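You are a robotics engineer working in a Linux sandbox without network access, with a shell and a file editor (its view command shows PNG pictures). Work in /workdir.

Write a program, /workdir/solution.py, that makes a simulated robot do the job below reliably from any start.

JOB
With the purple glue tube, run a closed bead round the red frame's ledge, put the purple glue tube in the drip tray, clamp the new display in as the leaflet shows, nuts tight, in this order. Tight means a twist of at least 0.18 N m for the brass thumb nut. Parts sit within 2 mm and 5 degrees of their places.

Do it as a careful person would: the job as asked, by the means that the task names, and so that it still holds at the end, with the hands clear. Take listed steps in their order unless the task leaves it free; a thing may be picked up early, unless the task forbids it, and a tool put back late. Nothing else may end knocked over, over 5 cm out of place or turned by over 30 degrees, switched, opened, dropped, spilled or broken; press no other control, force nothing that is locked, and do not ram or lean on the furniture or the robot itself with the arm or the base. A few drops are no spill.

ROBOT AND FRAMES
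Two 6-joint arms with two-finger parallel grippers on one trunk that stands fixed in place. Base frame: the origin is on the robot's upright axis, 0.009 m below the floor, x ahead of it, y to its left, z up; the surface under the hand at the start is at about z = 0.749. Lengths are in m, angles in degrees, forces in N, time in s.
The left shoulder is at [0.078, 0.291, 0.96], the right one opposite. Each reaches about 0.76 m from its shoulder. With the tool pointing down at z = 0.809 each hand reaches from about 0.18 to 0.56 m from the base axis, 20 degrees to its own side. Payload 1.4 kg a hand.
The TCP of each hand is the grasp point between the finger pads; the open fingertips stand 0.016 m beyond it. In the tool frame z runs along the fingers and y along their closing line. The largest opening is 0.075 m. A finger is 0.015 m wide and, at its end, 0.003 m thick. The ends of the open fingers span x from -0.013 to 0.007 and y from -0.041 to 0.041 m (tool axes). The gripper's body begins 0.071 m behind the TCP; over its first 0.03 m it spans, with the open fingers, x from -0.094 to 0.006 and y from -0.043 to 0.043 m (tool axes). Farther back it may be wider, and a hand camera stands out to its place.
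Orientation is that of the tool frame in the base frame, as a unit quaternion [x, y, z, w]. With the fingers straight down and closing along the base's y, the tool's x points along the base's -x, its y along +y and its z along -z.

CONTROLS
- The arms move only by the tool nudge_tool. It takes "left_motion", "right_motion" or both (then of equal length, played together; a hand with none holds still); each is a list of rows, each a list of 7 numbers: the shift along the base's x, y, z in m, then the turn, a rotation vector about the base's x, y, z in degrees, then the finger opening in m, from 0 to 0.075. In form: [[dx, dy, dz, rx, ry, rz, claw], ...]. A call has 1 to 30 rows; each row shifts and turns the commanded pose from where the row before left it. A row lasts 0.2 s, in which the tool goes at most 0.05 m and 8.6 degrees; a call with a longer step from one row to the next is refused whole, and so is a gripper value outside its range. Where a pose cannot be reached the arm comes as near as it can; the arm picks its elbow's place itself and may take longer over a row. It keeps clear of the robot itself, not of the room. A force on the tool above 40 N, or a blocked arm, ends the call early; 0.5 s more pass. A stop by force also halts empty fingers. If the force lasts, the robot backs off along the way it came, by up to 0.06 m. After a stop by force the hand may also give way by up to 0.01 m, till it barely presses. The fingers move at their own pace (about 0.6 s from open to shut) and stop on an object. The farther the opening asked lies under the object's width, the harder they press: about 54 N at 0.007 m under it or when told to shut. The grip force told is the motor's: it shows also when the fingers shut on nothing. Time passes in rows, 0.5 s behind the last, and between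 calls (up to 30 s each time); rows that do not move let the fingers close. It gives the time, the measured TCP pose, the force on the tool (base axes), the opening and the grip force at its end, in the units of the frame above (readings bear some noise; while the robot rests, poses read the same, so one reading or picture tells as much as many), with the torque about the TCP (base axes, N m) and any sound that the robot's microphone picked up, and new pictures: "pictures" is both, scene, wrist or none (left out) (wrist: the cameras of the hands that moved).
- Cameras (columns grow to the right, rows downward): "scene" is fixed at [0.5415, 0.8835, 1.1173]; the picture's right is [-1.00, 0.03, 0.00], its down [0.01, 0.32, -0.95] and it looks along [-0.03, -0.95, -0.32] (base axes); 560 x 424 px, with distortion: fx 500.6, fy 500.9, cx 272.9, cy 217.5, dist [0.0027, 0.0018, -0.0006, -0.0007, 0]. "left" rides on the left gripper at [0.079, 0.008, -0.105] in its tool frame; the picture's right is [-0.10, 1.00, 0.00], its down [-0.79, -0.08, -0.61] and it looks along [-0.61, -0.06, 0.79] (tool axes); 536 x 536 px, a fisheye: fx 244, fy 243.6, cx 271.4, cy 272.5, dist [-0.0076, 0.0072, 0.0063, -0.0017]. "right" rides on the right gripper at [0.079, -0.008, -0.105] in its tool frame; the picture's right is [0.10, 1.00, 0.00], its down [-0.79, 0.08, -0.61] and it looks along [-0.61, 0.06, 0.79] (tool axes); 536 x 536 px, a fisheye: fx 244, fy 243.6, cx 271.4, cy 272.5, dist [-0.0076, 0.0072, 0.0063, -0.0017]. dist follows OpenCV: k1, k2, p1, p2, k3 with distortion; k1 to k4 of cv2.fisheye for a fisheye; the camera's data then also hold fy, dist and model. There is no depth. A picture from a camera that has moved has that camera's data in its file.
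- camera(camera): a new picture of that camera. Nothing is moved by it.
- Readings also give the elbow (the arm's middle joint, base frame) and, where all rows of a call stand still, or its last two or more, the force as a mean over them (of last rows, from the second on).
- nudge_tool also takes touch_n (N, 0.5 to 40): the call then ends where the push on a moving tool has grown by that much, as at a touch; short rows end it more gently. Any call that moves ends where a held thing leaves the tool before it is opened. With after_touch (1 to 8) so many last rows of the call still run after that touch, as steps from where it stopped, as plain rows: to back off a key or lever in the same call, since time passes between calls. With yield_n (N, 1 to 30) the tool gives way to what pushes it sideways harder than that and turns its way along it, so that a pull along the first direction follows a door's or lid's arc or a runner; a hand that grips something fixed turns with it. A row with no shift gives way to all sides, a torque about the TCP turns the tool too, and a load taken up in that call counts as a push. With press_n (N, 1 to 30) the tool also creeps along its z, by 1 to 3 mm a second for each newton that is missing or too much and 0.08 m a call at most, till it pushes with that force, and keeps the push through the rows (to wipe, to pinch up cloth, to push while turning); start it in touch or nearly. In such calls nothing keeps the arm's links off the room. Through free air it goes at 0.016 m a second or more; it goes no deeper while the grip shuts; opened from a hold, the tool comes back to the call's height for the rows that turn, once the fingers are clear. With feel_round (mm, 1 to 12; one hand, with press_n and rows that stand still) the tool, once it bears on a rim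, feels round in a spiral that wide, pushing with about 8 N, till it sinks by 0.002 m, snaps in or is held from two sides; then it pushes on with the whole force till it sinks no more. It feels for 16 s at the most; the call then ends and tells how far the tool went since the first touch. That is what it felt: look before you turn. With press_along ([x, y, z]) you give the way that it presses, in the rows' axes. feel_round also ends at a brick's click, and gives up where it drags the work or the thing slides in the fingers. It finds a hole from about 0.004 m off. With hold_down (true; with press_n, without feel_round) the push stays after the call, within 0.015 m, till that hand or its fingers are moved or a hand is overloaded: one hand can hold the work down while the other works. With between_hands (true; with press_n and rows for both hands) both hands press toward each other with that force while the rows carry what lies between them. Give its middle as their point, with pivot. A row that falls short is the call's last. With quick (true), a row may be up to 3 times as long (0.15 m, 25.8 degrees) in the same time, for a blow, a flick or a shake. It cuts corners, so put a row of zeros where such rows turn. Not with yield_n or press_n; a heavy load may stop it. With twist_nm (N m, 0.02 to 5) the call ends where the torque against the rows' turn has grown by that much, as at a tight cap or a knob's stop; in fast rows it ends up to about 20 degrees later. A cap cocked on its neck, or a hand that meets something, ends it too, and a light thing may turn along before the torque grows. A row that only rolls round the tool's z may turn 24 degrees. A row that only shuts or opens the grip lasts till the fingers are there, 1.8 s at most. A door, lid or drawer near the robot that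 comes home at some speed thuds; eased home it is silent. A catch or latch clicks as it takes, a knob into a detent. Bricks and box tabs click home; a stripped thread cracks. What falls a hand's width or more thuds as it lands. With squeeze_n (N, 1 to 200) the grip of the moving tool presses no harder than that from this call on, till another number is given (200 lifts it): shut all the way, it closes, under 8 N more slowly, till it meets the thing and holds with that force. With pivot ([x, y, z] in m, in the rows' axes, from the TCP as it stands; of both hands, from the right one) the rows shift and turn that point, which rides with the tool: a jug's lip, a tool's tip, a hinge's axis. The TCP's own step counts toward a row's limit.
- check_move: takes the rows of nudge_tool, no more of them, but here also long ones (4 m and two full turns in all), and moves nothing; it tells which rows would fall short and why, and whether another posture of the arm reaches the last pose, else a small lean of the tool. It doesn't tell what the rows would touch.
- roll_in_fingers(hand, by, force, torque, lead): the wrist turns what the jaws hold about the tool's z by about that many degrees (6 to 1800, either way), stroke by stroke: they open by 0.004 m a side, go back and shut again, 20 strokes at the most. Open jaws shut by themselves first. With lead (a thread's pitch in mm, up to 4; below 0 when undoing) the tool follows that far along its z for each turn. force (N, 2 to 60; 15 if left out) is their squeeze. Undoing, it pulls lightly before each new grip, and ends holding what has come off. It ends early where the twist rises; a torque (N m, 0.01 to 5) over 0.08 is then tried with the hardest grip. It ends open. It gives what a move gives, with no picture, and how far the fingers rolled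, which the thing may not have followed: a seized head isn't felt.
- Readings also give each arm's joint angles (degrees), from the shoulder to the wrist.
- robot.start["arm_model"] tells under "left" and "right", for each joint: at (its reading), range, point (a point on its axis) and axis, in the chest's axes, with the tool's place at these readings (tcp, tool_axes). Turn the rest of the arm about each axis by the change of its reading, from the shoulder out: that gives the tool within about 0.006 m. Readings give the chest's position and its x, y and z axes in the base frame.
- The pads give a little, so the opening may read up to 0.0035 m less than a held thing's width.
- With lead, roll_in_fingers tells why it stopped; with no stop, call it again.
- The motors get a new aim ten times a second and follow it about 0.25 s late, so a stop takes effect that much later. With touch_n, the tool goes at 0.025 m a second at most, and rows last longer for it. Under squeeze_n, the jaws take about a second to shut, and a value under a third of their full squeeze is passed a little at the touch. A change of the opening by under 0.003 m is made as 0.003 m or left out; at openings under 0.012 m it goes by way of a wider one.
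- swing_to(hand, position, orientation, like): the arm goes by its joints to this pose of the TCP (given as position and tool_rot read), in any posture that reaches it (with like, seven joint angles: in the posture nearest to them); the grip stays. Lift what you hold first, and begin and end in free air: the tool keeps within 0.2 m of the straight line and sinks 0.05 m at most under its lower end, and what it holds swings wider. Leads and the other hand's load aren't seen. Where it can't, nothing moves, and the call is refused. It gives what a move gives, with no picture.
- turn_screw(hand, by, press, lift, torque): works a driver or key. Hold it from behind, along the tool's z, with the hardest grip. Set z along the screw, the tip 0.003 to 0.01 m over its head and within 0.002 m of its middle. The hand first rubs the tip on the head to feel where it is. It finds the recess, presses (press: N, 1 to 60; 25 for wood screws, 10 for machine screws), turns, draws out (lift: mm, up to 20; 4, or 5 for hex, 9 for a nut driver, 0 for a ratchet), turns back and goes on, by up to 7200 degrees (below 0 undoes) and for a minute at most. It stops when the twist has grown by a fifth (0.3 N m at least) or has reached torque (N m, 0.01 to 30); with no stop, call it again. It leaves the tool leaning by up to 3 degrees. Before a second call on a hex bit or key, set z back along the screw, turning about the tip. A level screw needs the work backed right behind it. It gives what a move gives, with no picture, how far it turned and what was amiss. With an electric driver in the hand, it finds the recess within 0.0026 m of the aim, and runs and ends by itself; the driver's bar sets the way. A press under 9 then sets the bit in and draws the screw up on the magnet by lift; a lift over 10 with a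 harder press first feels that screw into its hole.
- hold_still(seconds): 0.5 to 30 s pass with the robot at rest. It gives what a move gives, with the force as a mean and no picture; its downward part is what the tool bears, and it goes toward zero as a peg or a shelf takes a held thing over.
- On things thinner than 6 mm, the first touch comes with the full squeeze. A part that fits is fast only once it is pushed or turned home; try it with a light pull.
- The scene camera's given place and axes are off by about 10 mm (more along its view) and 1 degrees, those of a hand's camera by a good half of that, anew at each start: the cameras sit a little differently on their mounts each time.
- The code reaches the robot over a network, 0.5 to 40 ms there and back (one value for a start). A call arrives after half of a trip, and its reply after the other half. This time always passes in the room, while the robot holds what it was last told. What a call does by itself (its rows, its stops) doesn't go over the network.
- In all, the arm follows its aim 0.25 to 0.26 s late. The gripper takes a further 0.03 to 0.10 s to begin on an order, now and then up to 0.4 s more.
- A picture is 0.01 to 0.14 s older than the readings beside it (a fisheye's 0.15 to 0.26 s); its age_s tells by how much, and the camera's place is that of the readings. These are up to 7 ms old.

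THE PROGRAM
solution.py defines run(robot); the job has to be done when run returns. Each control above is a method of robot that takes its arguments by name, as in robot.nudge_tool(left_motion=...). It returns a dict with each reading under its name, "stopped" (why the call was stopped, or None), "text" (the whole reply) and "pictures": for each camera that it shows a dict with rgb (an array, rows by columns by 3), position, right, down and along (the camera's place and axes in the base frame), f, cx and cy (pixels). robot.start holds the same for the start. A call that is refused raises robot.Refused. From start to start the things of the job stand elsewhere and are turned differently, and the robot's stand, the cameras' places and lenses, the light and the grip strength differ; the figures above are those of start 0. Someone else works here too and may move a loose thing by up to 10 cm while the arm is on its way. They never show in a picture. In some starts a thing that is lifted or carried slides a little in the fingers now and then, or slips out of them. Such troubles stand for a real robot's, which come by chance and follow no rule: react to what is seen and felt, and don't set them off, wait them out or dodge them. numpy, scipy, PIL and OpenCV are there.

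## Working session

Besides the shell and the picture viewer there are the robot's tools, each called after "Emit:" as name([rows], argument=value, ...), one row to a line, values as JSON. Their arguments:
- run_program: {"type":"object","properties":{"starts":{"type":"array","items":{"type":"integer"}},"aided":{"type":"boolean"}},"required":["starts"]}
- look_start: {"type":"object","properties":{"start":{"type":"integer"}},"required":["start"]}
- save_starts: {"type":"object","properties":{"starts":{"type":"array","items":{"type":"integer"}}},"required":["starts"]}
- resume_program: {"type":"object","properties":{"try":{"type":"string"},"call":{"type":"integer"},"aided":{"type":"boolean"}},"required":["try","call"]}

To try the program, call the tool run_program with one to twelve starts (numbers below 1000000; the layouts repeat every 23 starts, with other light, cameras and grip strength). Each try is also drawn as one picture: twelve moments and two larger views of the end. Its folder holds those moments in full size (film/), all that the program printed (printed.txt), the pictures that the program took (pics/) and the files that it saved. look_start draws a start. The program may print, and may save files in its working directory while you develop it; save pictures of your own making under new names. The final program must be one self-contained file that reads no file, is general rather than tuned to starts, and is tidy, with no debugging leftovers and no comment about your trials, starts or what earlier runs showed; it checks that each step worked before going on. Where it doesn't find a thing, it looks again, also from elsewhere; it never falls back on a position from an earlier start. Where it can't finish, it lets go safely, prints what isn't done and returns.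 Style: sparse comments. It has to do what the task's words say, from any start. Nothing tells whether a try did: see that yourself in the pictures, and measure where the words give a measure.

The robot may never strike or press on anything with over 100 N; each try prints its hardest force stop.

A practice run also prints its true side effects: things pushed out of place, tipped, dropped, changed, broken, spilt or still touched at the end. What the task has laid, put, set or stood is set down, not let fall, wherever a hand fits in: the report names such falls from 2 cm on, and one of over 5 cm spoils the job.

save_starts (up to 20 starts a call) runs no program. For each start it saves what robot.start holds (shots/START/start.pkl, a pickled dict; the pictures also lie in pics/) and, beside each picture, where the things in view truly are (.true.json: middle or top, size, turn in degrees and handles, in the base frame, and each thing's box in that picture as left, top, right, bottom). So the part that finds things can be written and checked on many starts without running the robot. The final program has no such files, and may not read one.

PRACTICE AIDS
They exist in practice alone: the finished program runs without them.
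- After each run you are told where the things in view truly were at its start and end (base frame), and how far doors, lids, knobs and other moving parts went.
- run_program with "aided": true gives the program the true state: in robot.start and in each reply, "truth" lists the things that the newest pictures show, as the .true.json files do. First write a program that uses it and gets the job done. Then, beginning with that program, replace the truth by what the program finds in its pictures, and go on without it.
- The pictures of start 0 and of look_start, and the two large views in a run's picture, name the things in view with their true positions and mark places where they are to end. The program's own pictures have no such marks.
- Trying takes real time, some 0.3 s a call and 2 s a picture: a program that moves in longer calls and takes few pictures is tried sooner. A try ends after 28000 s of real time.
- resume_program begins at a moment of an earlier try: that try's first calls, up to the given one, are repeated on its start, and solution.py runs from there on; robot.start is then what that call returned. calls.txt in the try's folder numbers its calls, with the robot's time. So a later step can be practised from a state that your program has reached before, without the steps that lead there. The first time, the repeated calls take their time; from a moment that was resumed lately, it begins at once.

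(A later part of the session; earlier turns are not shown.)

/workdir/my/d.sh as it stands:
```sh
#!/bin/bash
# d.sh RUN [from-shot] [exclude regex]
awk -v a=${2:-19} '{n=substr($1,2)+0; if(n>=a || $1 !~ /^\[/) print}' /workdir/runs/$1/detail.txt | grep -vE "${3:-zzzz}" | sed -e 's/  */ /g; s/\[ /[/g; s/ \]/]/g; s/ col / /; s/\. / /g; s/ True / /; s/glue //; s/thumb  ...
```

Emit:
run_program(starts=[117,130,131,132,133,127,134,118,123,136,137,120], aided=true)

```text
start 117: the program ran to its end; ended at 3510 s after 2589 calls; force stops 0; side effects: none; picture: runs/054_start117/film.png
truly, at the start (base frame, m): purple glue tube middle [0.613, -0.109, 0.828], turned -17.0 degrees; red frame middle [0.431, -0.045, 0.754], turned 179.0 degrees; drip top [0.584, 0.172, 0.743], turned -80.0 degrees; new display middle [0.331, 0.164, 0.752], turned 179.0 degrees; rubber press pad middle [0.436, 0.163, 0.756], turned -91.0 degrees; clear press plate middle [0.597, -0.296, 0.764], turned 112.0 degrees; brass thumb nut middle [0.286, -0.341, 0.746], turned 10.0 degrees; brass thumb nut middle [0.35, -0.168, 0.746], turned 157.0 degrees; brass thumb nut middle [0.388, -0.292, 0.752], turned 66.0 degrees; brass thumb nut middle [0.524, -0.076, 0.746], turned 3.0 degrees; display rest middle [0.381, 0.164, 0.745], turned -91.0 degrees; clamp rest middle [0.457, -0.331, 0.745], turned -81.0 degrees; glue stand middle [0.613, -0.109, 0.77], turned -107.0 degrees; teal mister middle [0.454, -0.51, 0.793], turned -91.0 degrees; drip tray middle [0.584, 0.172, 0.748], turned -80.0 degrees; blue swab tube middle [0.554, -0.497, 0.78], turned -91.0 degrees
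truly, at the end (base frame, m): purple glue tube middle [0.58, 0.167, 0.754], turned 18.0 degrees; red frame middle [0.43, -0.044, 0.754], turned 179.0 degrees; new display middle [0.431, -0.044, 0.756], turned 179.0 degrees; rubber press pad middle [0.431, -0.044, 0.762], turned -91.0 degrees; clear press plate middle [0.431, -0.044, 0.783], turned 89.0 degrees; brass thumb nut middle [0.38, -0.11, 0.781], turned 139.0 degrees; brass thumb nut middle [0.382, 0.022, 0.781], turned 155.0 degrees; brass thumb nut middle [0.48, -0.112, 0.781], turned 36.0 degrees; brass thumb nut middle [0.482, 0.02, 0.781], turned 167.0 degrees; teal mister middle [0.454, -0.51, 0.793], turned -91.0 degrees; cleaning caddy middle [0.333, -0.589, 0.756], turned -91.0 degrees; yellow lens brush middle [0.443, -0.59, 0.791], turned -91.0 degrees; clamp rest middle [0.457, -0.331, 0.745], turned -81.0 degrees; blue swab tube middle [0.554, -0.497, 0.78], turned -91.0 degrees; orange squeegee middle [0.452, -0.665, 0.77], turned -71.0 degrees; red dust blower middle [0.553, -0.582, 0.798], turned -91.0 degrees
0:89.2 1:89.2 2:1114.8 3:1153.2 4:1244.0 5:1314.7 6:1468.8 7:1581.1 8:1760.8 9:1889.4 10:2058.5 11:2236.6 12:2425.3 13:2612.8 14:2790.7 15:3504.7 pics 396 cpu 239

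start 130: the program ran to its end; ended at 1842 s after 1590 calls; force stops 0; side effects: none; picture: runs/054_start130/film.png
truly, at the start (base frame, m): purple glue tube middle [0.664, -0.058, 0.831], turned -34.0 degrees; red frame middle [0.481, -0.043, 0.758], turned 174.0 degrees; drip top [0.66, 0.13, 0.746], turned -94.0 degrees; new display middle [0.41, 0.207, 0.756], turned 166.0 degrees; rubber press pad middle [0.512, 0.181, 0.759], turned -104.0 degrees; clear press plate middle [0.686, -0.264, 0.768], turned -14.0 degrees; brass thumb nut middle [0.424, -0.351, 0.755], turned -111.0 degrees; brass thumb nut middle [0.564, -0.048, 0.749], turned -176.0 degrees; brass thumb nut middle [0.4, 0.012, 0.749], turned -127.0 degrees; brass thumb nut middle [0.306, -0.297, 0.749], turned -114.0 degrees; display rest middle [0.458, 0.195, 0.749], turned -104.0 degrees; clamp rest middle [0.536, -0.289, 0.749], turned -92.0 degrees; glue stand middle [0.664, -0.058, 0.773], turned -124.0 degrees
truly, at the end (base frame, m): purple glue tube middle [0.657, 0.127, 0.757], turned -3.0 degrees; red frame middle [0.481, -0.043, 0.758], turned 174.0 degrees; drip top [0.659, 0.13, 0.746], turned -94.0 degrees; new display middle [0.356, 0.218, 0.747], turned -14.0 degrees; rubber press pad middle [0.525, 0.177, 0.759], turned -104.0 degrees; clear press plate middle [0.686, -0.264, 0.768], turned -14.0 degrees; brass thumb nut middle [0.424, -0.351, 0.755], turned -111.0 degrees; brass thumb nut middle [0.351, -0.085, 0.749], turned -86.0 degrees; brass thumb nut middle [0.4, 0.012, 0.749], turned -127.0 degrees; brass thumb nut middle [0.306, -0.297, 0.749], turned -114.0 degrees; cleaning caddy middle [0.336, -0.576, 0.759], turned -96.0 degrees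; teal mister middle [0.464, -0.508, 0.797], turned -96.0 degrees; yellow lens brush middle [0.445, -0.587, 0.795], turned -96.0 degrees; orange squeegee middle [0.448, -0.662, 0.773], turned -76.0 degrees; blue swab tube middle [0.565, -0.503, 0.783], turned -96.0 degrees; red dust blower middle [0.556, -0.588, 0.801], turned -96.0 degrees
Not done: the display into the frame
0:90.7 1:172.5 2:1327.0 3:1364.9 4:1835.7 pics 369 cpu 135

start 131: the program ran to its end; ended at 3018 s after 2165 calls; force stops 0; side effects: none; picture: runs/054_start131/film.png
truly, at the start (base frame, m): purple glue tube middle [0.556, -0.088, 0.827], turned -22.0 degrees; red frame middle [0.392, 0.015, 0.754], turned 175.0 degrees; drip top [0.592, 0.101, 0.742], turned -109.0 degrees; new display middle [0.347, 0.255, 0.752], turned -176.0 degrees; rubber press pad middle [0.452, 0.261, 0.755], turned -86.0 degrees; clear press plate middle [0.397, -0.209, 0.769], turned -99.0 degrees; brass thumb nut middle [0.308, -0.059, 0.748], turned -27.0 degrees; brass thumb nut middle [0.338, -0.347, 0.745], turned 145.0 degrees; brass thumb nut middle [0.586, -0.194, 0.745], turned 139.0 degrees; brass thumb nut middle [0.278, -0.181, 0.751], turned 30.0 degrees; clamp rest middle [0.343, -0.201, 0.745], turned -99.0 degrees; glue stand middle [0.556, -0.088, 0.769], turned -112.0 degrees; display rest middle [0.397, 0.258, 0.745], turned -86.0 degrees; teal mister middle [0.378, -0.451, 0.793], turned -95.0 degrees; blue swab tube middle [0.479, -0.445, 0.779], turned -95.0 degrees; yellow lens brush middle [0.361, -0.529, 0.791], turned -95.0 degrees
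truly, at the end (base frame, m): purple glue tube middle [0.592, 0.108, 0.753], turned -34.0 degrees; red frame middle [0.392, 0.015, 0.754], turned 175.0 degrees; drip top [0.592, 0.101, 0.742], turned -109.0 degrees; new display middle [0.392, 0.016, 0.756], turned 175.0 degrees; rubber press pad middle [0.391, 0.015, 0.761], turned -95.0 degrees; clear press plate middle [0.392, 0.015, 0.783], turned -96.0 degrees; brass thumb nut middle [0.348, 0.085, 0.781], turned -17.0 degrees; brass thumb nut middle [0.435, -0.055, 0.78], turned 28.0 degrees; brass thumb nut middle [0.448, 0.076, 0.78], turned 155.0 degrees; brass thumb nut middle [0.336, -0.046, 0.781], turned -23.0 degrees; teal mister middle [0.378, -0.451, 0.793], turned -95.0 degrees; yellow lens brush middle [0.361, -0.529, 0.791], turned -95.0 degrees; cleaning caddy middle [0.251, -0.519, 0.755], turned -95.0 degrees; orange squeegee middle [0.364, -0.605, 0.769], turned -75.0 degrees; blue swab tube middle [0.479, -0.445, 0.779], turned -95.0 degrees; red dust blower middle [0.471, -0.53, 0.797], turned -95.0 degrees
0:92.6 1:92.6 2:943.1 3:978.9 4:1084.7 5:1163.9 6:1267.2 7:1365.4 8:1543.4 9:1624.9 10:1805.3 11:1907.3 12:2095.0 13:2323.7 14:2502.4 15:3013.2 pics 371 cpu 232

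start 132: the program ran to its end; ended at 3585 s after 2704 calls; force stops 0; side effects: none; picture: runs/054_start132/film.png
truly, at the start (base frame, m): purple glue tube middle [0.671, -0.072, 0.832], turned -5.0 degrees; red frame middle [0.487, -0.005, 0.758], turned -177.0 degrees; drip top [0.643, 0.126, 0.746], turned 82.0 degrees; new display middle [0.386, 0.244, 0.756], turned 176.0 degrees; rubber press pad middle [0.491, 0.236, 0.759], turned -94.0 degrees; clear press plate middle [0.465, -0.221, 0.772], turned -91.0 degrees; brass thumb nut middle [0.407, 0.017, 0.752], turned -108.0 degrees; brass thumb nut middle [0.397, -0.372, 0.749], turned 88.0 degrees; brass thumb nut middle [0.399, 0.075, 0.749], turned 113.0 degrees; brass thumb nut middle [0.387, -0.092, 0.749], turned -61.0 degrees; display rest middle [0.436, 0.24, 0.749], turned -94.0 degrees; clamp rest middle [0.581, -0.258, 0.749], turned -89.0 degrees
truly, at the end (base frame, m): purple glue tube middle [0.643, 0.137, 0.758], turned -21.0 degrees; red frame middle [0.486, -0.004, 0.758], turned -178.0 degrees; drip top [0.643, 0.126, 0.746], turned 82.0 degrees; new display middle [0.486, -0.004, 0.76], turned -178.0 degrees; rubber press pad middle [0.486, -0.003, 0.766], turned -88.0 degrees; clear press plate middle [0.487, -0.004, 0.787], turned -88.0 degrees; brass thumb nut middle [0.434, 0.059, 0.785], turned -82.0 degrees; brass thumb nut middle [0.54, -0.068, 0.784], turned -167.0 degrees; brass thumb nut middle [0.534, 0.064, 0.784], turned 106.0 degrees; brass thumb nut middle [0.44, -0.073, 0.785], turned -108.0 degrees; cleaning caddy middle [0.421, -0.553, 0.759], turned -87.0 degrees; teal mister middle [0.537, -0.468, 0.797], turned -87.0 degrees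; yellow lens brush middle [0.531, -0.548, 0.795], turned -87.0 degrees; display rest middle [0.436, 0.24, 0.749], turned -94.0 degrees; blue port board middle [0.521, 0.526, 0.758], turned -87.0 degrees; spares rest middle [0.519, 0.571, 0.749], turned -87.0 degrees
0:87.5 1:87.5 2:1173.8 3:1207.5 4:1372.6 5:1443.7 6:1589.8 7:1711.3 8:1914.4 9:2026.3 10:2205.0 11:2332.7 12:2546.6 13:2673.7 14:2856.8 15:3578.6 pics 416 cpu 221

start 133: the program ran to its end; ended at 3878 s after 2852 calls; force stops 0; side effects: none; picture: runs/054_start133/film.png
truly, at the start (base frame, m): purple glue tube middle [0.626, -0.12, 0.829], turned -45.0 degrees; red frame middle [0.48, -0.039, 0.755], turned 174.0 degrees; drip top [0.668, 0.141, 0.744], turned -93.0 degrees; new display middle [0.423, 0.176, 0.753], turned 177.0 degrees; rubber press pad middle [0.528, 0.17, 0.757], turned -93.0 degrees; clear press plate middle [0.586, -0.299, 0.768], turned 155.0 degrees; brass thumb nut middle [0.404, -0.026, 0.75], turned -98.0 degrees; brass thumb nut middle [0.393, -0.405, 0.747], turned -114.0 degrees; brass thumb nut middle [0.443, -0.184, 0.753], turned 100.0 degrees; brass thumb nut middle [0.351, -0.052, 0.747], turned -55.0 degrees; cleaning caddy middle [0.334, -0.571, 0.757], turned -96.0 degrees; yellow lens brush middle [0.443, -0.583, 0.792], turned -96.0 degrees; teal mister middle [0.461, -0.504, 0.794], turned -96.0 degrees; display rest middle [0.473, 0.173, 0.746], turned -93.0 degrees; orange squeegee middle [0.445, -0.659, 0.771], turned -76.0 degrees; blue swab tube middle [0.562, -0.5, 0.781], turned -96.0 degrees
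truly, at the end (base frame, m): purple glue tube middle [0.667, 0.132, 0.755], turned -16.0 degrees; red frame middle [0.48, -0.039, 0.755], turned 174.0 degrees; drip top [0.668, 0.141, 0.744], turned -93.0 degrees; new display middle [0.48, -0.039, 0.758], turned 174.0 degrees; rubber press pad middle [0.48, -0.038, 0.763], turned -96.0 degrees; clear press plate middle [0.48, -0.04, 0.784], turned -96.0 degrees; brass thumb nut middle [0.537, 0.021, 0.782], turned -64.0 degrees; brass thumb nut middle [0.523, -0.11, 0.782], turned -4.0 degrees; brass thumb nut middle [0.424, -0.099, 0.782], turned 57.0 degrees; brass thumb nut middle [0.437, 0.032, 0.782], turned -67.0 degrees; cleaning caddy middle [0.334, -0.571, 0.757], turned -96.0 degrees; teal mister middle [0.461, -0.504, 0.794], turned -96.0 degrees; yellow lens brush middle [0.443, -0.583, 0.792], turned -96.0 degrees; orange squeegee middle [0.445, -0.659, 0.771], turned -76.0 degrees; blue swab tube middle [0.562, -0.5, 0.781], turned -96.0 degrees; clamp rest middle [0.47, -0.274, 0.746], turned -96.0 degrees
0:87.3 1:178.7 2:1266.2 3:1301.5 4:1418.1 5:1492.2 6:1878.6 7:1992.6 8:2219.9 9:2311.9 10:2503.8 11:2607.8 12:2818.7 13:2923.9 14:3114.4 15:3871.2 pics 428 cpu 271

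start 127: the program ran to its end; ended at 4255 s after 3054 calls; force stops 0; side effects: none; picture: runs/054_start127/film.png
truly, at the start (base frame, m): purple glue tube middle [0.706, 0.037, 0.836], turned 16.0 degrees; red frame middle [0.508, 0.063, 0.762], turned 173.0 degrees; drip top [0.694, 0.295, 0.751], turned 87.0 degrees; new display middle [0.451, 0.308, 0.76], turned 170.0 degrees; rubber press pad middle [0.555, 0.291, 0.764], turned -100.0 degrees; clear press plate middle [0.647, -0.187, 0.773], turned 144.0 degrees; brass thumb nut middle [0.421, 0.055, 0.754], turned 1.0 degrees; brass thumb nut middle [0.341, -0.039, 0.754], turned 144.0 degrees; brass thumb nut middle [0.404, -0.231, 0.76], turned -87.0 degrees; brass thumb nut middle [0.521, -0.308, 0.754], turned 93.0 degrees; clamp rest middle [0.501, -0.167, 0.753], turned -100.0 degrees; display rest middle [0.5, 0.3, 0.753], turned -100.0 degrees; teal mister middle [0.485, -0.402, 0.801], turned -97.0 degrees
truly, at the end (base frame, m): purple glue tube middle [0.698, 0.292, 0.762], turned 6.0 degrees; red frame middle [0.508, 0.062, 0.762], turned 173.0 degrees; drip top [0.694, 0.295, 0.751], turned 87.0 degrees; new display middle [0.508, 0.062, 0.765], turned 173.0 degrees; rubber press pad middle [0.508, 0.063, 0.77], turned 83.0 degrees; clear press plate middle [0.508, 0.064, 0.791], turned -96.0 degrees; brass thumb nut middle [0.565, 0.123, 0.789], turned -17.0 degrees; brass thumb nut middle [0.466, 0.134, 0.789], turned 137.0 degrees; brass thumb nut middle [0.451, 0.003, 0.789], turned -40.0 degrees; brass thumb nut middle [0.55, -0.008, 0.789], turned 131.0 degrees; cleaning caddy middle [0.357, -0.468, 0.764], turned -97.0 degrees; yellow lens brush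 middle [0.466, -0.481, 0.799], turned -97.0 degrees; teal mister middle [0.485, -0.402, 0.801], turned -97.0 degrees; orange squeegee middle [0.467, -0.556, 0.778], turned -77.0 degrees; red dust blower middle [0.576, -0.483, 0.806], turned -97.0 degrees; display rest middle [0.5, 0.3, 0.753], turned -100.0 degrees
0:95.5 1:95.5 2:1216.0 3:1250.2 4:1377.8 5:1469.5 6:2089.5 7:2260.2 8:2481.6 9:2567.2 10:2756.8 11:2887.3 12:3126.8 13:3277.0 14:3464.4 15:4250.3 pics 447 cpu 285

start 134: the program ran to its end; ended at 3008 s after 2187 calls; force stops 0; side effects: none; picture: runs/054_start134/film.png
truly, at the start (base frame, m): purple glue tube middle [0.575, 0.121, 0.822], turned 40.0 degrees; red frame middle [0.433, 0.156, 0.749], turned -173.0 degrees; drip top [0.606, 0.334, 0.737], turned -79.0 degrees; new display middle [0.316, 0.361, 0.747], turned -165.0 degrees; rubber press pad middle [0.418, 0.389, 0.75], turned -75.0 degrees; clear press plate middle [0.586, -0.134, 0.761], turned 152.0 degrees; brass thumb nut middle [0.36, 0.076, 0.74], turned 43.0 degrees; brass thumb nut middle [0.353, -0.215, 0.74], turned -69.0 degrees; brass thumb nut middle [0.456, -0.21, 0.74], turned -115.0 degrees; brass thumb nut middle [0.674, 0.051, 0.74], turned -118.0 degrees; cleaning caddy middle [0.407, -0.395, 0.75], turned -83.0 degrees; yellow lens brush middle [0.516, -0.383, 0.786], turned -83.0 degrees; display rest middle [0.365, 0.374, 0.74], turned -75.0 degrees; teal mister middle [0.517, -0.302, 0.788], turned -83.0 degrees; orange squeegee middle [0.535, -0.456, 0.764], turned -63.0 degrees; red dust blower middle [0.624, -0.36, 0.792], turned -83.0 degrees
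truly, at the end (base frame, m): purple glue tube middle [0.604, 0.341, 0.748], turned -1.0 degrees; red frame middle [0.432, 0.156, 0.749], turned -174.0 degrees; drip top [0.605, 0.334, 0.737], turned -79.0 degrees; new display middle [0.433, 0.157, 0.751], turned -174.0 degrees; rubber press pad middle [0.433, 0.157, 0.756], turned -83.0 degrees; clear press plate middle [0.433, 0.157, 0.778], turned -83.0 degrees; brass thumb nut middle [0.375, 0.216, 0.775], turned -71.0 degrees; brass thumb nut middle [0.49, 0.097, 0.775], turned -76.0 degrees; brass thumb nut middle [0.391, 0.085, 0.775], turned -84.0 degrees; brass thumb nut middle [0.475, 0.228, 0.775], turned 128.0 degrees; display rest middle [0.365, 0.374, 0.74], turned -75.0 degrees; cleaning caddy middle [0.407, -0.395, 0.75], turned -83.0 degrees; yellow lens brush middle [0.516, -0.383, 0.786], turned -83.0 degrees; blue port board middle [0.428, 0.688, 0.749], turned -83.0 degrees; teal mister middle [0.517, -0.302, 0.788], turned -83.0 degrees; orange squeegee middle [0.535, -0.456, 0.764], turned -63.0 degrees
0:91.5 1:91.5 2:1032.3 3:1068.0 4:1142.3 5:1206.1 6:1350.7 7:1509.6 8:1692.7 9:1791.5 10:1961.0 11:2049.8 12:2240.0 13:2332.4 14:2511.6 15:3004.0 pics 361 cpu 199

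start 118: the program ran to its end; ended at 3976 s after 2973 calls; force stops 0; side effects: none; picture: runs/054_start118/film.png
truly, at the start (base frame, m): purple glue tube middle [0.665, 0.082, 0.82], turned -24.0 degrees; red frame middle [0.531, 0.088, 0.747], turned -177.0 degrees; drip top [0.713, 0.29, 0.735], turned -96.0 degrees; new display middle [0.428, 0.31, 0.745], turned -168.0 degrees; rubber press pad middle [0.531, 0.332, 0.748], turned -78.0 degrees; clear press plate middle [0.692, -0.13, 0.758], turned -16.0 degrees; brass thumb nut middle [0.407, 0.129, 0.738], turned -9.0 degrees; brass thumb nut middle [0.407, -0.213, 0.738], turned -142.0 degrees; brass thumb nut middle [0.426, -0.004, 0.738], turned 71.0 degrees; brass thumb nut middle [0.418, -0.307, 0.738], turned -141.0 degrees; cleaning caddy middle [0.465, -0.46, 0.748], turned -87.0 degrees; display rest middle [0.477, 0.321, 0.738], turned -78.0 degrees; yellow lens brush middle [0.575, -0.456, 0.784], turned -87.0 degrees; teal mister middle [0.582, -0.375, 0.786], turned -87.0 degrees; orange squeegee middle [0.588, -0.53, 0.762], turned -67.0 degrees; glue stand middle [0.665, 0.082, 0.762], turned -114.0 degrees
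truly, at the end (base frame, m): purple glue tube middle [0.712, 0.286, 0.746], turned 4.0 degrees; red frame middle [0.531, 0.088, 0.747], turned -178.0 degrees; drip top [0.713, 0.29, 0.735], turned -96.0 degrees; new display middle [0.531, 0.089, 0.749], turned -178.0 degrees; rubber press pad middle [0.53, 0.088, 0.754], turned -88.0 degrees; clear press plate middle [0.53, 0.089, 0.776], turned 93.0 degrees; brass thumb nut middle [0.479, 0.152, 0.774], turned 120.0 degrees; brass thumb nut middle [0.584, 0.024, 0.773], turned -133.0 degrees; brass thumb nut middle [0.578, 0.156, 0.773], turned 121.0 degrees; brass thumb nut middle [0.484, 0.02, 0.774], turned -70.0 degrees; cleaning caddy middle [0.465, -0.46, 0.748], turned -87.0 degrees; display rest middle [0.477, 0.321, 0.738], turned -78.0 degrees; yellow lens brush middle [0.575, -0.456, 0.784], turned -87.0 degrees; teal mister middle [0.582, -0.375, 0.786], turned -87.0 degrees; orange squeegee middle [0.588, -0.53, 0.762], turned -67.0 degrees; spares rest middle [0.563, 0.664, 0.738], turned -87.0 degrees
0:86.3 1:86.3 2:1104.3 3:1136.6 4:1230.8 5:1325.5 6:1657.8 7:1766.4 8:2002.0 9:2109.9 10:2305.0 11:2673.2 12:2959.8 13:3049.7 14:3226.9 15:3972.0 pics 430 cpu 262

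start 123: the program ran to its end; ended at 4161 s after 3122 calls; force stops 0; side effects: none; picture: runs/054_start123/film.png
truly, at the start (base frame, m): purple glue tube middle [0.709, 0.163, 0.822], turned -28.0 degrees; red frame middle [0.528, 0.149, 0.748], turned -177.0 degrees; drip top [0.698, 0.374, 0.736], turned -83.0 degrees; new display middle [0.449, 0.401, 0.746], turned 175.0 degrees; rubber press pad middle [0.553, 0.391, 0.749], turned -95.0 degrees; clear press plate middle [0.685, -0.05, 0.758], turned -176.0 degrees; brass thumb nut middle [0.384, 0.22, 0.739], turned -153.0 degrees; brass thumb nut middle [0.54, -0.134, 0.745], turned -44.0 degrees; brass thumb nut middle [0.453, 0.055, 0.739], turned -116.0 degrees; brass thumb nut middle [0.524, -0.243, 0.739], turned 36.0 degrees; cleaning caddy middle [0.466, -0.4, 0.749], turned -87.0 degrees; display rest middle [0.499, 0.396, 0.739], turned -95.0 degrees; yellow lens brush middle [0.576, -0.394, 0.785], turned -87.0 degrees; teal mister middle [0.582, -0.313, 0.787], turned -87.0 degrees; orange squeegee middle [0.59, -0.468, 0.763], turned -67.0 degrees; red dust blower middle [0.685, -0.378, 0.791], turned -87.0 degrees
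truly, at the end (base frame, m): purple glue tube middle [0.703, 0.385, 0.748], turned 6.0 degrees; red frame middle [0.527, 0.149, 0.748], turned -177.0 degrees; drip top [0.697, 0.374, 0.736], turned -83.0 degrees; new display middle [0.527, 0.148, 0.75], turned -177.0 degrees; rubber press pad middle [0.528, 0.149, 0.756], turned 93.0 degrees; clear press plate middle [0.528, 0.148, 0.777], turned 93.0 degrees; brass thumb nut middle [0.574, 0.218, 0.775], turned -101.0 degrees; brass thumb nut middle [0.581, 0.086, 0.775], turned 49.0 degrees; brass thumb nut middle [0.474, 0.213, 0.775], turned -117.0 degrees; brass thumb nut middle [0.481, 0.081, 0.775], turned 66.0 degrees; cleaning caddy middle [0.466, -0.4, 0.749], turned -87.0 degrees; yellow lens brush middle [0.576, -0.394, 0.785], turned -87.0 degrees; orange squeegee middle [0.59, -0.468, 0.763], turned -67.0 degrees; teal mister middle [0.582, -0.313, 0.787], turned -87.0 degrees; display rest middle [0.499, 0.396, 0.739], turned -95.0 degrees; red dust blower middle [0.685, -0.378, 0.791], turned -87.0 degrees
0:92.8 1:92.8 2:1072.8 3:1106.9 4:1347.9 5:1497.0 6:1699.7 7:1807.4 8:2000.3 9:2321.7 10:2501.4 11:2705.6 12:2954.1 13:3115.5 14:3290.9 15:4155.6 pics 435 cpu 263

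start 136: the program ran to its end; ended at 3340 s after 2434 calls; force stops 0; side effects: none; picture: runs/054_start136/film.png
truly, at the start (base frame, m): purple glue tube middle [0.571, -0.009, 0.837], turned -19.0 degrees; red frame middle [0.411, 0.047, 0.764], turned -179.0 degrees; drip top [0.555, 0.175, 0.752], turned -73.0 degrees; new display middle [0.298, 0.295, 0.761], turned 179.0 degrees; rubber press pad middle [0.403, 0.293, 0.765], turned -91.0 degrees; clear press plate middle [0.541, -0.16, 0.778], turned 13.0 degrees; brass thumb nut middle [0.346, -0.326, 0.755], turned 74.0 degrees; brass thumb nut middle [0.286, -0.042, 0.755], turned 67.0 degrees; brass thumb nut middle [0.272, -0.234, 0.755], turned 43.0 degrees; brass thumb nut middle [0.314, 0.129, 0.755], turned 165.0 degrees; display rest middle [0.348, 0.294, 0.755], turned -91.0 degrees; clamp rest middle [0.443, -0.187, 0.755], turned -93.0 degrees; drip tray middle [0.555, 0.175, 0.757], turned -73.0 degrees; glue stand middle [0.571, -0.009, 0.779], turned -109.0 degrees; teal mister middle [0.448, -0.417, 0.803], turned -89.0 degrees
truly, at the end (base frame, m): purple glue tube middle [0.554, 0.18, 0.763], turned 9.0 degrees; red frame middle [0.41, 0.047, 0.764], turned -179.0 degrees; drip top [0.555, 0.175, 0.752], turned -73.0 degrees; new display middle [0.411, 0.047, 0.766], turned -179.0 degrees; rubber press pad middle [0.411, 0.047, 0.771], turned 91.0 degrees; clear press plate middle [0.411, 0.047, 0.793], turned 91.0 degrees; brass thumb nut middle [0.462, -0.018, 0.79], turned -6.0 degrees; brass thumb nut middle [0.46, 0.114, 0.79], turned 40.0 degrees; brass thumb nut middle [0.362, -0.019, 0.79], turned -60.0 degrees; brass thumb nut middle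 [0.36, 0.113, 0.79], turned 155.0 degrees; yellow lens brush middle [0.439, -0.497, 0.801], turned -89.0 degrees; cleaning caddy middle [0.329, -0.499, 0.765], turned -89.0 degrees; teal mister middle [0.448, -0.417, 0.803], turned -89.0 degrees; orange squeegee middle [0.45, -0.572, 0.779], turned -69.0 degrees; display rest middle [0.348, 0.294, 0.755], turned -91.0 degrees; red dust blower middle [0.549, -0.486, 0.807], turned -89.0 degrees
0:98.5 1:98.5 2:978.1 3:1020.1 4:1111.1 5:1193.3 6:1547.6 7:1647.2 8:1833.2 9:1952.2 10:2125.9 11:2236.1 12:2431.6 13:2535.6 14:2721.6 15:3334.8 pics 399 cpu 229

start 137: the program ran to its end; ended at 3480 s after 2504 calls; force stops 0; side effects: none; picture: runs/054_start137/film.png
truly, at the start (base frame, m): purple glue tube middle [0.508, 0.091, 0.838], turned 12.0 degrees; red frame middle [0.389, 0.098, 0.764], turned 180.0 degrees; drip top [0.559, 0.288, 0.752], turned -90.0 degrees; new display middle [0.333, 0.304, 0.762], turned -172.0 degrees; rubber press pad middle [0.437, 0.319, 0.765], turned -82.0 degrees; clear press plate middle [0.494, -0.188, 0.778], turned -111.0 degrees; brass thumb nut middle [0.31, 0.022, 0.755], turned -150.0 degrees; brass thumb nut middle [0.25, -0.14, 0.755], turned -35.0 degrees; brass thumb nut middle [0.245, -0.246, 0.755], turned 43.0 degrees; brass thumb nut middle [0.297, 0.097, 0.755], turned -172.0 degrees; display rest middle [0.383, 0.311, 0.755], turned -82.0 degrees; clamp rest middle [0.439, -0.138, 0.755], turned -90.0 degrees; glue stand middle [0.508, 0.091, 0.779], turned -78.0 degrees; drip tray middle [0.559, 0.288, 0.757], turned -90.0 degrees; teal mister middle [0.419, -0.367, 0.803], turned -90.0 degrees; blue swab tube middle [0.519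, -0.352, 0.789], turned -90.0 degrees
truly, at the end (base frame, m): purple glue tube middle [0.559, 0.282, 0.764], turned 13.0 degrees; red frame middle [0.389, 0.098, 0.764], turned 180.0 degrees; drip top [0.559, 0.288, 0.752], turned -90.0 degrees; new display middle [0.389, 0.098, 0.766], turned 180.0 degrees; rubber press pad middle [0.389, 0.098, 0.772], turned -90.0 degrees; clear press plate middle [0.39, 0.099, 0.793], turned -90.0 degrees; brass thumb nut middle [0.339, 0.164, 0.791], turned -96.0 degrees; brass thumb nut middle [0.439, 0.164, 0.79], turned -22.0 degrees; brass thumb nut middle [0.439, 0.032, 0.79], turned 30.0 degrees; brass thumb nut middle [0.339, 0.032, 0.791], turned 104.0 degrees; yellow lens brush middle [0.408, -0.447, 0.801], turned -90.0 degrees; cleaning caddy middle [0.298, -0.447, 0.765], turned -90.0 degrees; teal mister middle [0.419, -0.367, 0.803], turned -90.0 degrees; orange squeegee middle [0.418, -0.522, 0.779], turned -70.0 degrees; red dust blower middle [0.518, -0.437, 0.807], turned -90.0 degrees; display rest middle [0.383, 0.311, 0.755], turned -82.0 degrees
0:100.5 1:216.7 2:1102.0 3:1134.4 4:1220.1 5:1298.0 6:1550.2 7:1782.0 8:1960.2 9:2120.3 10:2301.6 11:2444.5 12:2619.6 13:2733.5 14:2913.7 15:3476.4 pics 413 cpu 254

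start 120: the program ran to its end; ended at 3957 s after 2996 calls; force stops 0; side effects: none; picture: runs/054_start120/film.png
truly, at the start (base frame, m): purple glue tube middle [0.708, 0.135, 0.829], turned -2.0 degrees; red frame middle [0.524, 0.125, 0.755], turned -178.0 degrees; drip top [0.682, 0.348, 0.744], turned -82.0 degrees; new display middle [0.414, 0.364, 0.753], turned -177.0 degrees; rubber press pad middle [0.519, 0.369, 0.757], turned -87.0 degrees; clear press plate middle [0.661, -0.105, 0.768], turned -121.0 degrees; brass thumb nut middle [0.43, 0.107, 0.747], turned 158.0 degrees; brass thumb nut middle [0.439, 0.043, 0.747], turned 52.0 degrees; brass thumb nut middle [0.365, -0.161, 0.747], turned 171.0 degrees; brass thumb nut middle [0.46, -0.269, 0.747], turned 162.0 degrees; display rest middle [0.464, 0.367, 0.746], turned -87.0 degrees; clamp rest middle [0.547, -0.109, 0.746], turned -88.0 degrees; drip tray middle [0.682, 0.348, 0.749], turned -82.0 degrees
truly, at the end (base frame, m): purple glue tube middle [0.681, 0.35, 0.755], turned 2.0 degrees; red frame middle [0.524, 0.126, 0.755], turned -178.0 degrees; drip top [0.682, 0.348, 0.744], turned -82.0 degrees; new display middle [0.524, 0.126, 0.758], turned -178.0 degrees; rubber press pad middle [0.524, 0.127, 0.763], turned -88.0 degrees; clear press plate middle [0.524, 0.126, 0.784], turned -87.0 degrees; brass thumb nut middle [0.472, 0.19, 0.782], turned 64.0 degrees; brass thumb nut middle [0.572, 0.193, 0.782], turned 10.0 degrees; brass thumb nut middle [0.576, 0.061, 0.782], turned -138.0 degrees; brass thumb nut middle [0.476, 0.058, 0.782], turned -62.0 degrees; cleaning caddy middle [0.453, -0.422, 0.757], turned -88.0 degrees; display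 rest middle [0.464, 0.367, 0.746], turned -87.0 degrees; yellow lens brush middle [0.563, -0.419, 0.792], turned -88.0 degrees; orange squeegee middle [0.575, -0.493, 0.771], turned -68.0 degrees; teal mister middle [0.57, -0.338, 0.794], turned -88.0 degrees
0:87.2 1:87.2 2:1199.1 3:1237.3 4:1699.0 5:1769.8 6:1924.0 7:2032.1 8:2230.5 9:2365.2 10:2542.8 11:2646.3 12:2881.5 13:2962.9 14:3141.4 15:3951.9 pics 432 cpu 253
```

```bash
cd /workdir && cat my/sb.sh my/e.sh my/lg.py && my/sb.sh 054 | cut -c1-200 | head -80
```

```text
#!/bin/bash
for d in /workdir/runs/$1_*; do echo -n "$(basename $d | sed 's/.*start//'): "; grep -E "Setback|>>|shunt|Traceback" $d/detail.txt | grep -v "stops so far" | sed -E 's/Setback: (the )?//; s/shunt.*/shunt/; s/ +/ /g; s/(glue|thumb|rubber|press) //g' | cut -c1-90 | awk '{n=$1;$1="";if($0==p)printf "%s",n;else printf " |%s%s",$0,n;p=$0}'; echo; done
#!/bin/bash
# e.sh RUN from to [exclude]
/workdir/my/d.sh $1 $2 "${4:-zzzz}" | awk -v b=$3 '{n=substr($1,2)+0; if(n<=b) print}' | sed -E 's/ \[[0-9]+ [0-9.]+\] ERR/ ERR/' | cut -c1-135
# lg.py RUN from to: calls between two shots: lowest fingertip (press frame), force
import sys,re; sys.path.insert(0,'my')
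from com import *
r=Run(sys.argv[1]);n0,n1=map(int,sys.argv[2:4]);a,l0=r.looks[n0];v=r.view(n0);fix=v.tool@inv(a.place(v.q));on=False;out=[]
for l in a.log:
    if isinstance(l[0],str): on=n0<=l[4]<n1;continue
    if on:
        T=inv(r.job.press.pose)@fix@a.place(l[3]);P=apply(T,hand_points(round(l[2][a.side+'_opening'],3)))
        out.append('%s%d z%.0f F%s'%('o' if l[1]>.01 else 'c',len(l[0]),P[:,2].min()*1000,','.join('%.0f'%f for f in l[2][a.side+'_contact_force'])))
print(' | '.join(out[-int(sys.argv[4]):]))
117:  | >> stopped in row 6 (right hand): the held thing left the tool; the commanded pose i[353] | nut slipped out of the fingers.[353]
118:  | fingers missed the nut.[320] | nut does not come to rest over its place.[362] | left arm does not reach there.[364] | shunt[364] | >> stopped in row 6 (left hand): the held thing left the tool
120:  | display does not come to rest over its place.[262][278]
123:  | display does not come to rest over its place.[250] | shunt[281][359][384]
127:  | plate catches on a stud.[321] | shunt[341] | nut is not where it was.[400]
130:  | shunt[18] | fingers missed the display.[272] | display is not where it was.[273] | display is not in sight.[289][305][321][337][353][369]
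131: 
132:  | display does not come to rest over its place.[266]
133:  | shunt[18] | fingers missed the nut.[382]
134:  | shunt[272]
136: 
137:  | shunt[18] | >> stopped in row 16 (right hand): the held thing left the tool; the commanded pose i[22] | nut slipped out of the fingers.[22] | nut is not where it was.[301]
```

View /workdir/runs/054_start130/film.png

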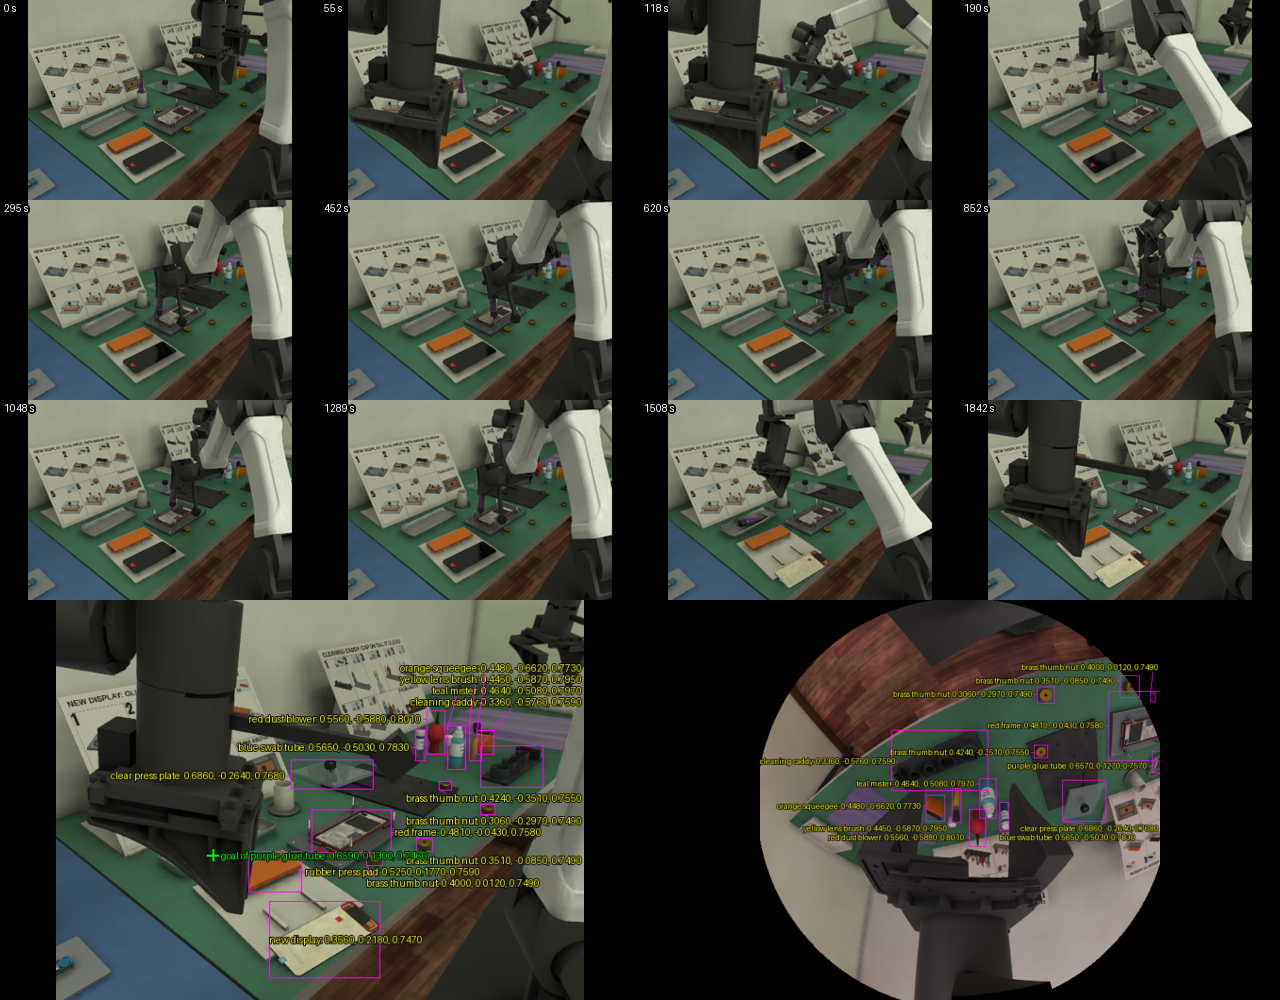

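```bash
cd /workdir && my/e.sh 054_start130 260 274; python my/lg.py 054_start130 268 272 40; cat my/v.py my/tr.py
```

```text
[260] anchor left 516 0.83 [0.2 -0.1 0.2]
[260] measure0 tube 180 0.68 d [-0.2 0.1 -0 0 0.1 0.1] at [33.2 55.3 8 -7.3 -2.6 161.3] ERR [0.7 -0.9 -0.8]
[260] frame 445 0.94 [-0 -0.3 -0.4]
[260] align [-0.7 0.5 -0.2 -0.5 -0.2 -0.5]
[260] dose 82 22.2 0.0157
[261] anchor right 645 0.85 [0.1 -0 -0.3]
[262] anchor left 486 0.83 [0.1 0.2 -0.]
[262] measure0 tube 181 0.69 d [0 -0.1 -0 -0 -0 -0.1] at [32.1 60.5 7.2 -6.2 -2.2 160.7] ERR [1.1 -0.5 -0.5]
[262] frame 453 0.94 [0 -0.4 -0.5]
[262] align [0.6 0.2 0.8 -0.5 -0.6 -0.3]
[262] dose 83 21.8 0.0158
[263] anchor right 678 0.89 [-0 0 0.2]
[264] anchor left 492 0.86 [0.2 0.4 -0.]
[264] measure0 tube 186 0.72 d [-0.1 -0 -0.1 0 0.1 -0.] at [32.8 66.2 6.9 -6.8 -2.6 161.6] ERR [1 -1.2 -0.9]
[264] frame 453 0.95 [0 -0.4 -0.4]
[264] align [-0.3 -0.2 1.1 -0.5 -0.4 -0.5]
[264] dose 84 22.2 0.0157
[265] anchor right 586 0.86 [-0.8 1.6 -2.2]
[266] anchor right 584 0.83 [0 -1.3 -1.]
[266] frame 440 1.00 [-0.2 -0.3 -0.2]
[266] paleness [17 29.2 37.5 41.1 41.9] 368 near [17.6 19.1 23.]
[266] == step 2 the bead of 1327.0 cpu 113
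[266] choose tube left cost 26.6 q False tilt 69 b 0.0 u 26.6 s 0
[266] tray cost 3.6 [75.5 -5.6 12.7] [-29 71 -28 -5 35 58.]
[267] refit drip tray 61 0.62 d [-2.1 1.6 -1.1 -0 0.1 1.4] at [164 187.8 -18.1 -5.4 0.5 89.5] ERR [3.6 -2.3 -6.1]
[269] patch [-8.8 12.3 3.3]
[269] == step 3 the tube into the drip tray 1364.9 cpu 114
[269] choose display left cost 2.4 q [-8 36 17 40 -28 96.] tilt 29 b 0.0 u 1.1 s 0
[270] refit display 169 0.99 d [1.8 0.8 -0.8 -2 -0.2 -0.6] at [-95.7 239.6 -1.1 -0.8 0.5 -8.5] ERR [1 -1.6 -1.6]
[271] refit display 154 0.91 d [-0.5 0.8 -0.6 0.5 -0.7 -0.] at [-96.3 240.3 -1.7 -0.2 -0.1 -8.5] ERR [0.4 -0.9 -2.2]
[271] votes [0 0 0.] ERR [0.4 -0.9 -2.2]
[272] refit display 154 0.91 d [1.1 0.1 -0.1 0 -0.4 -0.] at [-95.2 240.5 -1.8 -0.1 -0.5 -8.5] ERR [1.5 -0.7 -2.3]
[272] votes [0 0 0.] ERR [1.5 -0.7 -2.3]
[272] gripped display 0.0007 57.5
[272] Setback: the fingers missed the display.
[272] choose display right cost 2.9 q [52 68 -36 23 14 -14.] tilt 40 b 0.0 u 1.0 s 0
[273] refit display 72 0.42 False d [10.7 -3 -1.5 -1.2 3 -0.9] at [-84.2 238.4 -3.3 -1.7 2.3 -9.4] ERR [67.4 -8.1 5.2]
[273] Setback: the display is not where it was.
o13 z119 F-5,4,-1 | o12 z53 F4,-1,-0 | o28 z31 F-4,0,1 | o6 z10 F1,0,2
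# v.py RUN box scale shot... : crops round the press (or AT=x,y,z in the press frame)
import sys,re; sys.path.insert(0,'my')
from com import *
r=Run(sys.argv[1]);at=np.array(eval(os.environ.get('AT','0,0,20')))*MM
show(tile([crop(r.view(int(n)),r.job.press.pose@pose(at),None,int(sys.argv[2]),float(sys.argv[3]),gain=1.3) for n in sys.argv[4:]],int(os.environ.get('COLS',3))))
# tr.py RUN from to name... : truth of things (press frame, mm) whenever it changes
import sys,re; sys.path.insert(0,'my')
from com import *
r=Run(sys.argv[1]);last={}
for n in sorted(r.looks):
    for name in sys.argv[4:]:
        for k,(p,t) in enumerate(r.true(name,n)):
            p=apply(inv(r.job.press.pose),p)*1000;L=last.setdefault(name,[])
            if all(norm(p-q)>1.6 for q in L):
                L.append(p)
                if int(sys.argv[2])<=n<=int(sys.argv[3]): print(f'[{n}]{name}',*p.round().astype(int),end='; ')
print()
```

```bash
cd /workdir && cat src/hands.py
```

```text
# ------------------------------------------------------- picking and placing

class Handler(Lookout):
    """Takes things up and sets them down."""

    AWKWARD = 15

    def holds(self, thing, now=True):
        """The ways in which a thing is or can be held, cheapest first."""
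        def drawback(arm, grasp):
            likeness = [norm(gap(T, thing.pose @ grasp) / metric([30] * 6)) for T in thing.tried]
            unseen = self.screened(thing, thing.approach(grasp, 0.012) @ arm.mount)
            return 5 * (unseen + np.exp(np.negative(likeness)).sum()) + (self.brushing(thing, grasp) if self.plate in self.fitted else 0)

        if now and thing.in_hand:
            return [(0, thing.hand, inv(thing.hold))]
        options = []
        for arm, (effort, grasp) in itertools.product(self.arms, thing.grasps()):
            cost = self.cost(arm, thing.pose @ grasp, thing.gape)
            if cost < np.inf and arm.solve(thing.approach(grasp, 0.035)) is not None:
                options.append((effort + 0.6 * cost + drawback(arm, grasp), arm, grasp))
        return sorted(options, key=first)

    def brushing(self, thing, grasp):
        """The cost of gripping close to where the plate lies loose on the studs, which must not be touched."""
        room = Plate(moved(self.press.pose, Z * Plate.SEAT)).distance(apply(thing.pose @ grasp, hand_points(thing.gape)))
        return 40 * max(0, 1 - room / 0.016) ** 2

    def screened(self, thing, camera):
        return thing in self.nuts and self.room(np.linspace(camera[:3, 3], thing.centre + Z * 0.007, 20), thing) < 0.01

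    def sight(self, thing, arm, spread, earlier=()):
        """Find a thing from the hand that is to take it; earlier views from other sides vote on how far off it is."""
        view = self.look(arm)
        if not self.screened(thing, view.pose):
            self.refit(thing, [view], thing.nearby * np.array(spread))
            fits = [thing.refound([other, view], thing.nearby * np.array(thing.spread)) for other in earlier]
            poses = np.array([*(fit.pose for fit in fits if fit.good), thing.pose])
            middles = poses[:, :3] @ [*thing.blocks[0, :3], 1]
            thing.pose = thing.upright(poses[cdist(middles, middles).sum(0).argmin()])
            DEV.say("votes", (middles - thing.centre).ravel() / MM, DEV.err(self, thing, thing.pose))  #DEV

    def choose(self, holds, use):
        """The best of the holds with its whole cost, given the cost of using the thing so."""
        best = np.inf, None, None
        for cost, arm, grasp in holds:
            if cost < best[0]:
                best = min(best, (cost + use(arm, grasp), arm, grasp), key=first)
        return best

    def pick(self, thing, use):
        """Get a thing in hand in a way that serves its use, setting it down in between where it takes that."""
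        if thing.lost:
            self.search(thing)
        cost, arm, grasp = self.choose(self.holds(thing), use)
        if cost > self.AWKWARD and thing.rigid:
            self.shunt(thing, use, cost)
            cost, arm, grasp = self.choose(self.holds(thing), use)
        if not arm:
            raise Setback(f"no hand can get at the {thing.name}")
        print(f"choose {thing.name} {arm.side} cost {cost:.1f} q", arm.load is None and deg(arm.solve(thing.pose @ grasp)).round(), f"tilt {deg(math.acos(-(thing.pose @ grasp)[2, 2])):.0f} b {self.brushing(thing, grasp):.1f} u {use(arm, grasp):.1f} s {self.screened(thing, thing.approach(grasp, 0.012) @ arm.mount):d}")  #DEV
        self.take(thing, arm, grasp)
        return arm

    def take(self, thing, arm, grasp):
        if arm.load is thing:
            return
        arm.claw = OPEN
        self.park(self.other(arm))
        small, eye = thing.size < 0.03, apply(thing.approach(grasp, 0.035), arm.mount[:3, 3])
        views = self.glances(arm, thing.centre, max(0.04, thing.size), 1 + small, [eye])
        self.refit(thing, views[-1:], (4, 4, 1, *[1 + thing.wobble / 3] * 2, thing.spread[5]))
        thing.tried.append(thing.pose @ grasp)
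        self.travel(arm, thing.approach(grasp, 0.035))
        self.sight(thing, arm, (3, 3, 1, 1, 1, 3), views if small else ())
        hand = apply(thing.pose @ grasp, hand_points(thing.gape))
        if hand[:, 2].min() < self.table - 0.008 or self.room(hand, thing) < -0.002:
            raise Setback(f"the {thing.name} leaves no room for this grip")
        arm.claw = thing.gape
        arm.glide(thing.approach(grasp, 0.014))
        arm.settle(thing.approach(grasp, 0.012), within=(1.5, 1.5, 2, 2, 2, 2))
        self.sight(thing, arm, (2, 2, 0.3, 0.5, 0.5, 1))
        arm.ease(thing.pose @ grasp, within=(1.2, 1.2, 0.8, 1.2, 1.2, 1.5))
        hold = thing.held(arm.tool)
        arm.clasp(8)
        arm.grip(0, 2, squeeze_n=thing.squeeze)
        print(f"gripped {thing.name} {arm.opening:.4f}", arm.reply[arm.side + "_finger_force"])  #DEV
        if not thing.fills(arm.opening):
            raise Setback(f"the fingers missed the {thing.name}")
        if thing.home is None:
            thing.home = thing.pose
        thing.hold, thing.hand, arm.load = hold, arm, thing
        thing.seen, thing.tried = [], []
        arm.friction.forget(0.5)
        self.rise(arm, thing.lift, 0.025)

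    def resting_places(self, thing):
        """Poses on free ground where a thing may be put for a while, the handiest first."""
        free = self.ground.free((thing.pose if thing.home is None else thing.home)[:3, 3] if thing is self.plate else None)
        spots = Ground.GRID[::4, ::4][free[::4, ::4] > 0.03] + Z * (self.table + 0.002)
        rim = studded(thing.solids, 0.012)
        for spot in sorted(spots, key=lambda spot: norm(spot - self.press.centre + X * 0.12)):
            for place in (moved(way, spot) for way in thing.stances()):
                points = apply(place, rim)
                if free[self.ground.cells(points)].min() > 0.01 and self.room(points, thing) > 0.015:
                    yield place

    def shunt(self, thing, use, dearest):
        """Set a thing down where it can be taken up in a better way."""
        was, holds, plans, known = thing.pose, self.holds(thing)[:40], [], {}
        for place in itertools.islice(self.resting_places(thing), 60):
            cost, arm, grasp = self.choose(holds, lambda arm, grasp: self.turned(arm, thing, place, grasp, known)[0])
            if arm and len(plans) < 6:
                thing.pose = place
                cost += self.choose(self.holds(thing, False), use)[0]
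                thing.pose = was
                if cost < dearest:
                    plans.append((cost, arm, grasp, place))
        if plans:
            _, arm, grasp, place = min(plans, key=first)
            print("shunt", len(plans), arm.side, place[:3, 2:].T.ravel() * 100)  #DEV
            self.take(thing, arm, grasp)
            self.set_down(arm, self.turned(arm, thing, place, inv(thing.hold), {})[1])

    def turned(self, arm, thing, goal, grasp, known):
        """The cheapest of the ways round that a thing can go into its place, with its cost."""
        options = []
        for turn in rad(thing.turns):
            T = goal @ pose(axes=rot(Z * turn))
            key = arm, *np.round(T @ grasp, 3).ravel()
            if key not in known:
                known[key] = self.cost(arm, T @ grasp, min(thing.width + 0.012, OPEN), thing)
                if arm.solve(moved(T @ grasp, Z * 0.02)) is None:
                    known[key] = np.inf
            options.append((known[key], T))
        return min(options, key=first)

    def fitting(self, thing, goal):
        """Rates holds by how well they serve to put a thing at goal."""
        def use(arm, grasp):
            edge_on = thing in self.nuts and apply(grasp, arm.mount[:3, 3])[2] < 0.06
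            return self.turned(arm, thing, goal, grasp, known)[0] + self.AWKWARD * edge_on

        known = {}
        return use

    def bring(self, thing, goal):
        """Carry a thing to just above goal, watched by the other hand."""
        arm = self.pick(thing, self.fitting(thing, goal))
        cost, goal = self.turned(arm, thing, goal, inv(thing.hold), {})
        print(f"bring cost {cost:.1f}", cost < np.inf and deg(arm.solve(goal @ inv(thing.hold))).round())  #DEV
        if cost == np.inf:
            raise Setback(f"the {thing.name} cannot reach its place as it is held")
        self.travel(arm, moved(goal, Z * 0.016) @ inv(thing.hold))
        self.watch(arm, goal[:3, 3], 0.2, 35)
        self.measure(arm)
        self.close_in(arm, goal, 0.016)
        arm.glide(moved(goal, Z * 0.005) @ inv(thing.hold), 0.02)
        self.measure(arm)
        return arm, goal

    def close_in(self, arm, goal, height):
        """Lift a held thing that has strayed back to above its goal."""
        for _ in range(3):
            if norm(gap(arm.load.pose, goal)[:2]) > 0.009:
                self.rise(arm, 0.015)
                self.travel(arm, moved(goal, Z * height) @ inv(arm.load.hold))
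                self.measure(arm)

    def align(self, arm, goal, within):
        """Steer the held thing to goal(), till the cameras agree that it is there."""
        thing = arm.load
        for slack in (1.2, 1.2, 1.3, 1.5, 1.8, 2.2):
            self.close_in(arm, goal(), 0.012)
            arm.settle(goal() @ inv(thing.hold), thing.hold[:3, 3], within, 16)
            self.measure(arm)
            miss = arm.miss(goal() @ inv(thing.hold), thing.hold[:3, 3], within)
            DEV.say("align", miss)  #DEV
            if norm(miss.reshape(2, 3), axis=1).max() < slack:
                return
        raise Setback(f"the {thing.name} does not come to rest over its place")

    def release(self, arm, height=0.035, back=0.0):
        if arm.load: arm.load.seen = []  #DEV
        arm.load = None
        arm.grip(min(OPEN, arm.opening + 0.014), 3)
        arm.friction.forget(0.5)
        if back:
            arm.glide(arm.tool @ pose(-Z * back), 0.03, free=False)
        self.rise(arm, height)

    def check(self, thing, goal, within):
        """See that a thing that was let go lies in its place."""
        thing.pose = goal
        views = [self.anchor(arm) for arm in self.arms]
        self.refit(thing, views, (3, 3, 3, 2, 2, thing.spread[5]))
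        print(f"check {thing.name}", gap(np.eye(4), inv(goal) @ thing.pose) / metric(np.ones(6)))  #DEV
        if not thing.near(goal, within):
            raise Setback(f"the {thing.name} does not sit right")

    def set_down(self, arm, place):
        thing = arm.load
        self.travel(arm, moved(place, Z * 0.02) @ inv(thing.hold))
        arm.glide(moved(place, Z * 0.004) @ inv(thing.hold), 0.02)
        arm.settle(place @ inv(thing.hold), within=(3, 3, 1.2, 3, 3, 3), tries=4, free=False)
        self.release(arm)
```

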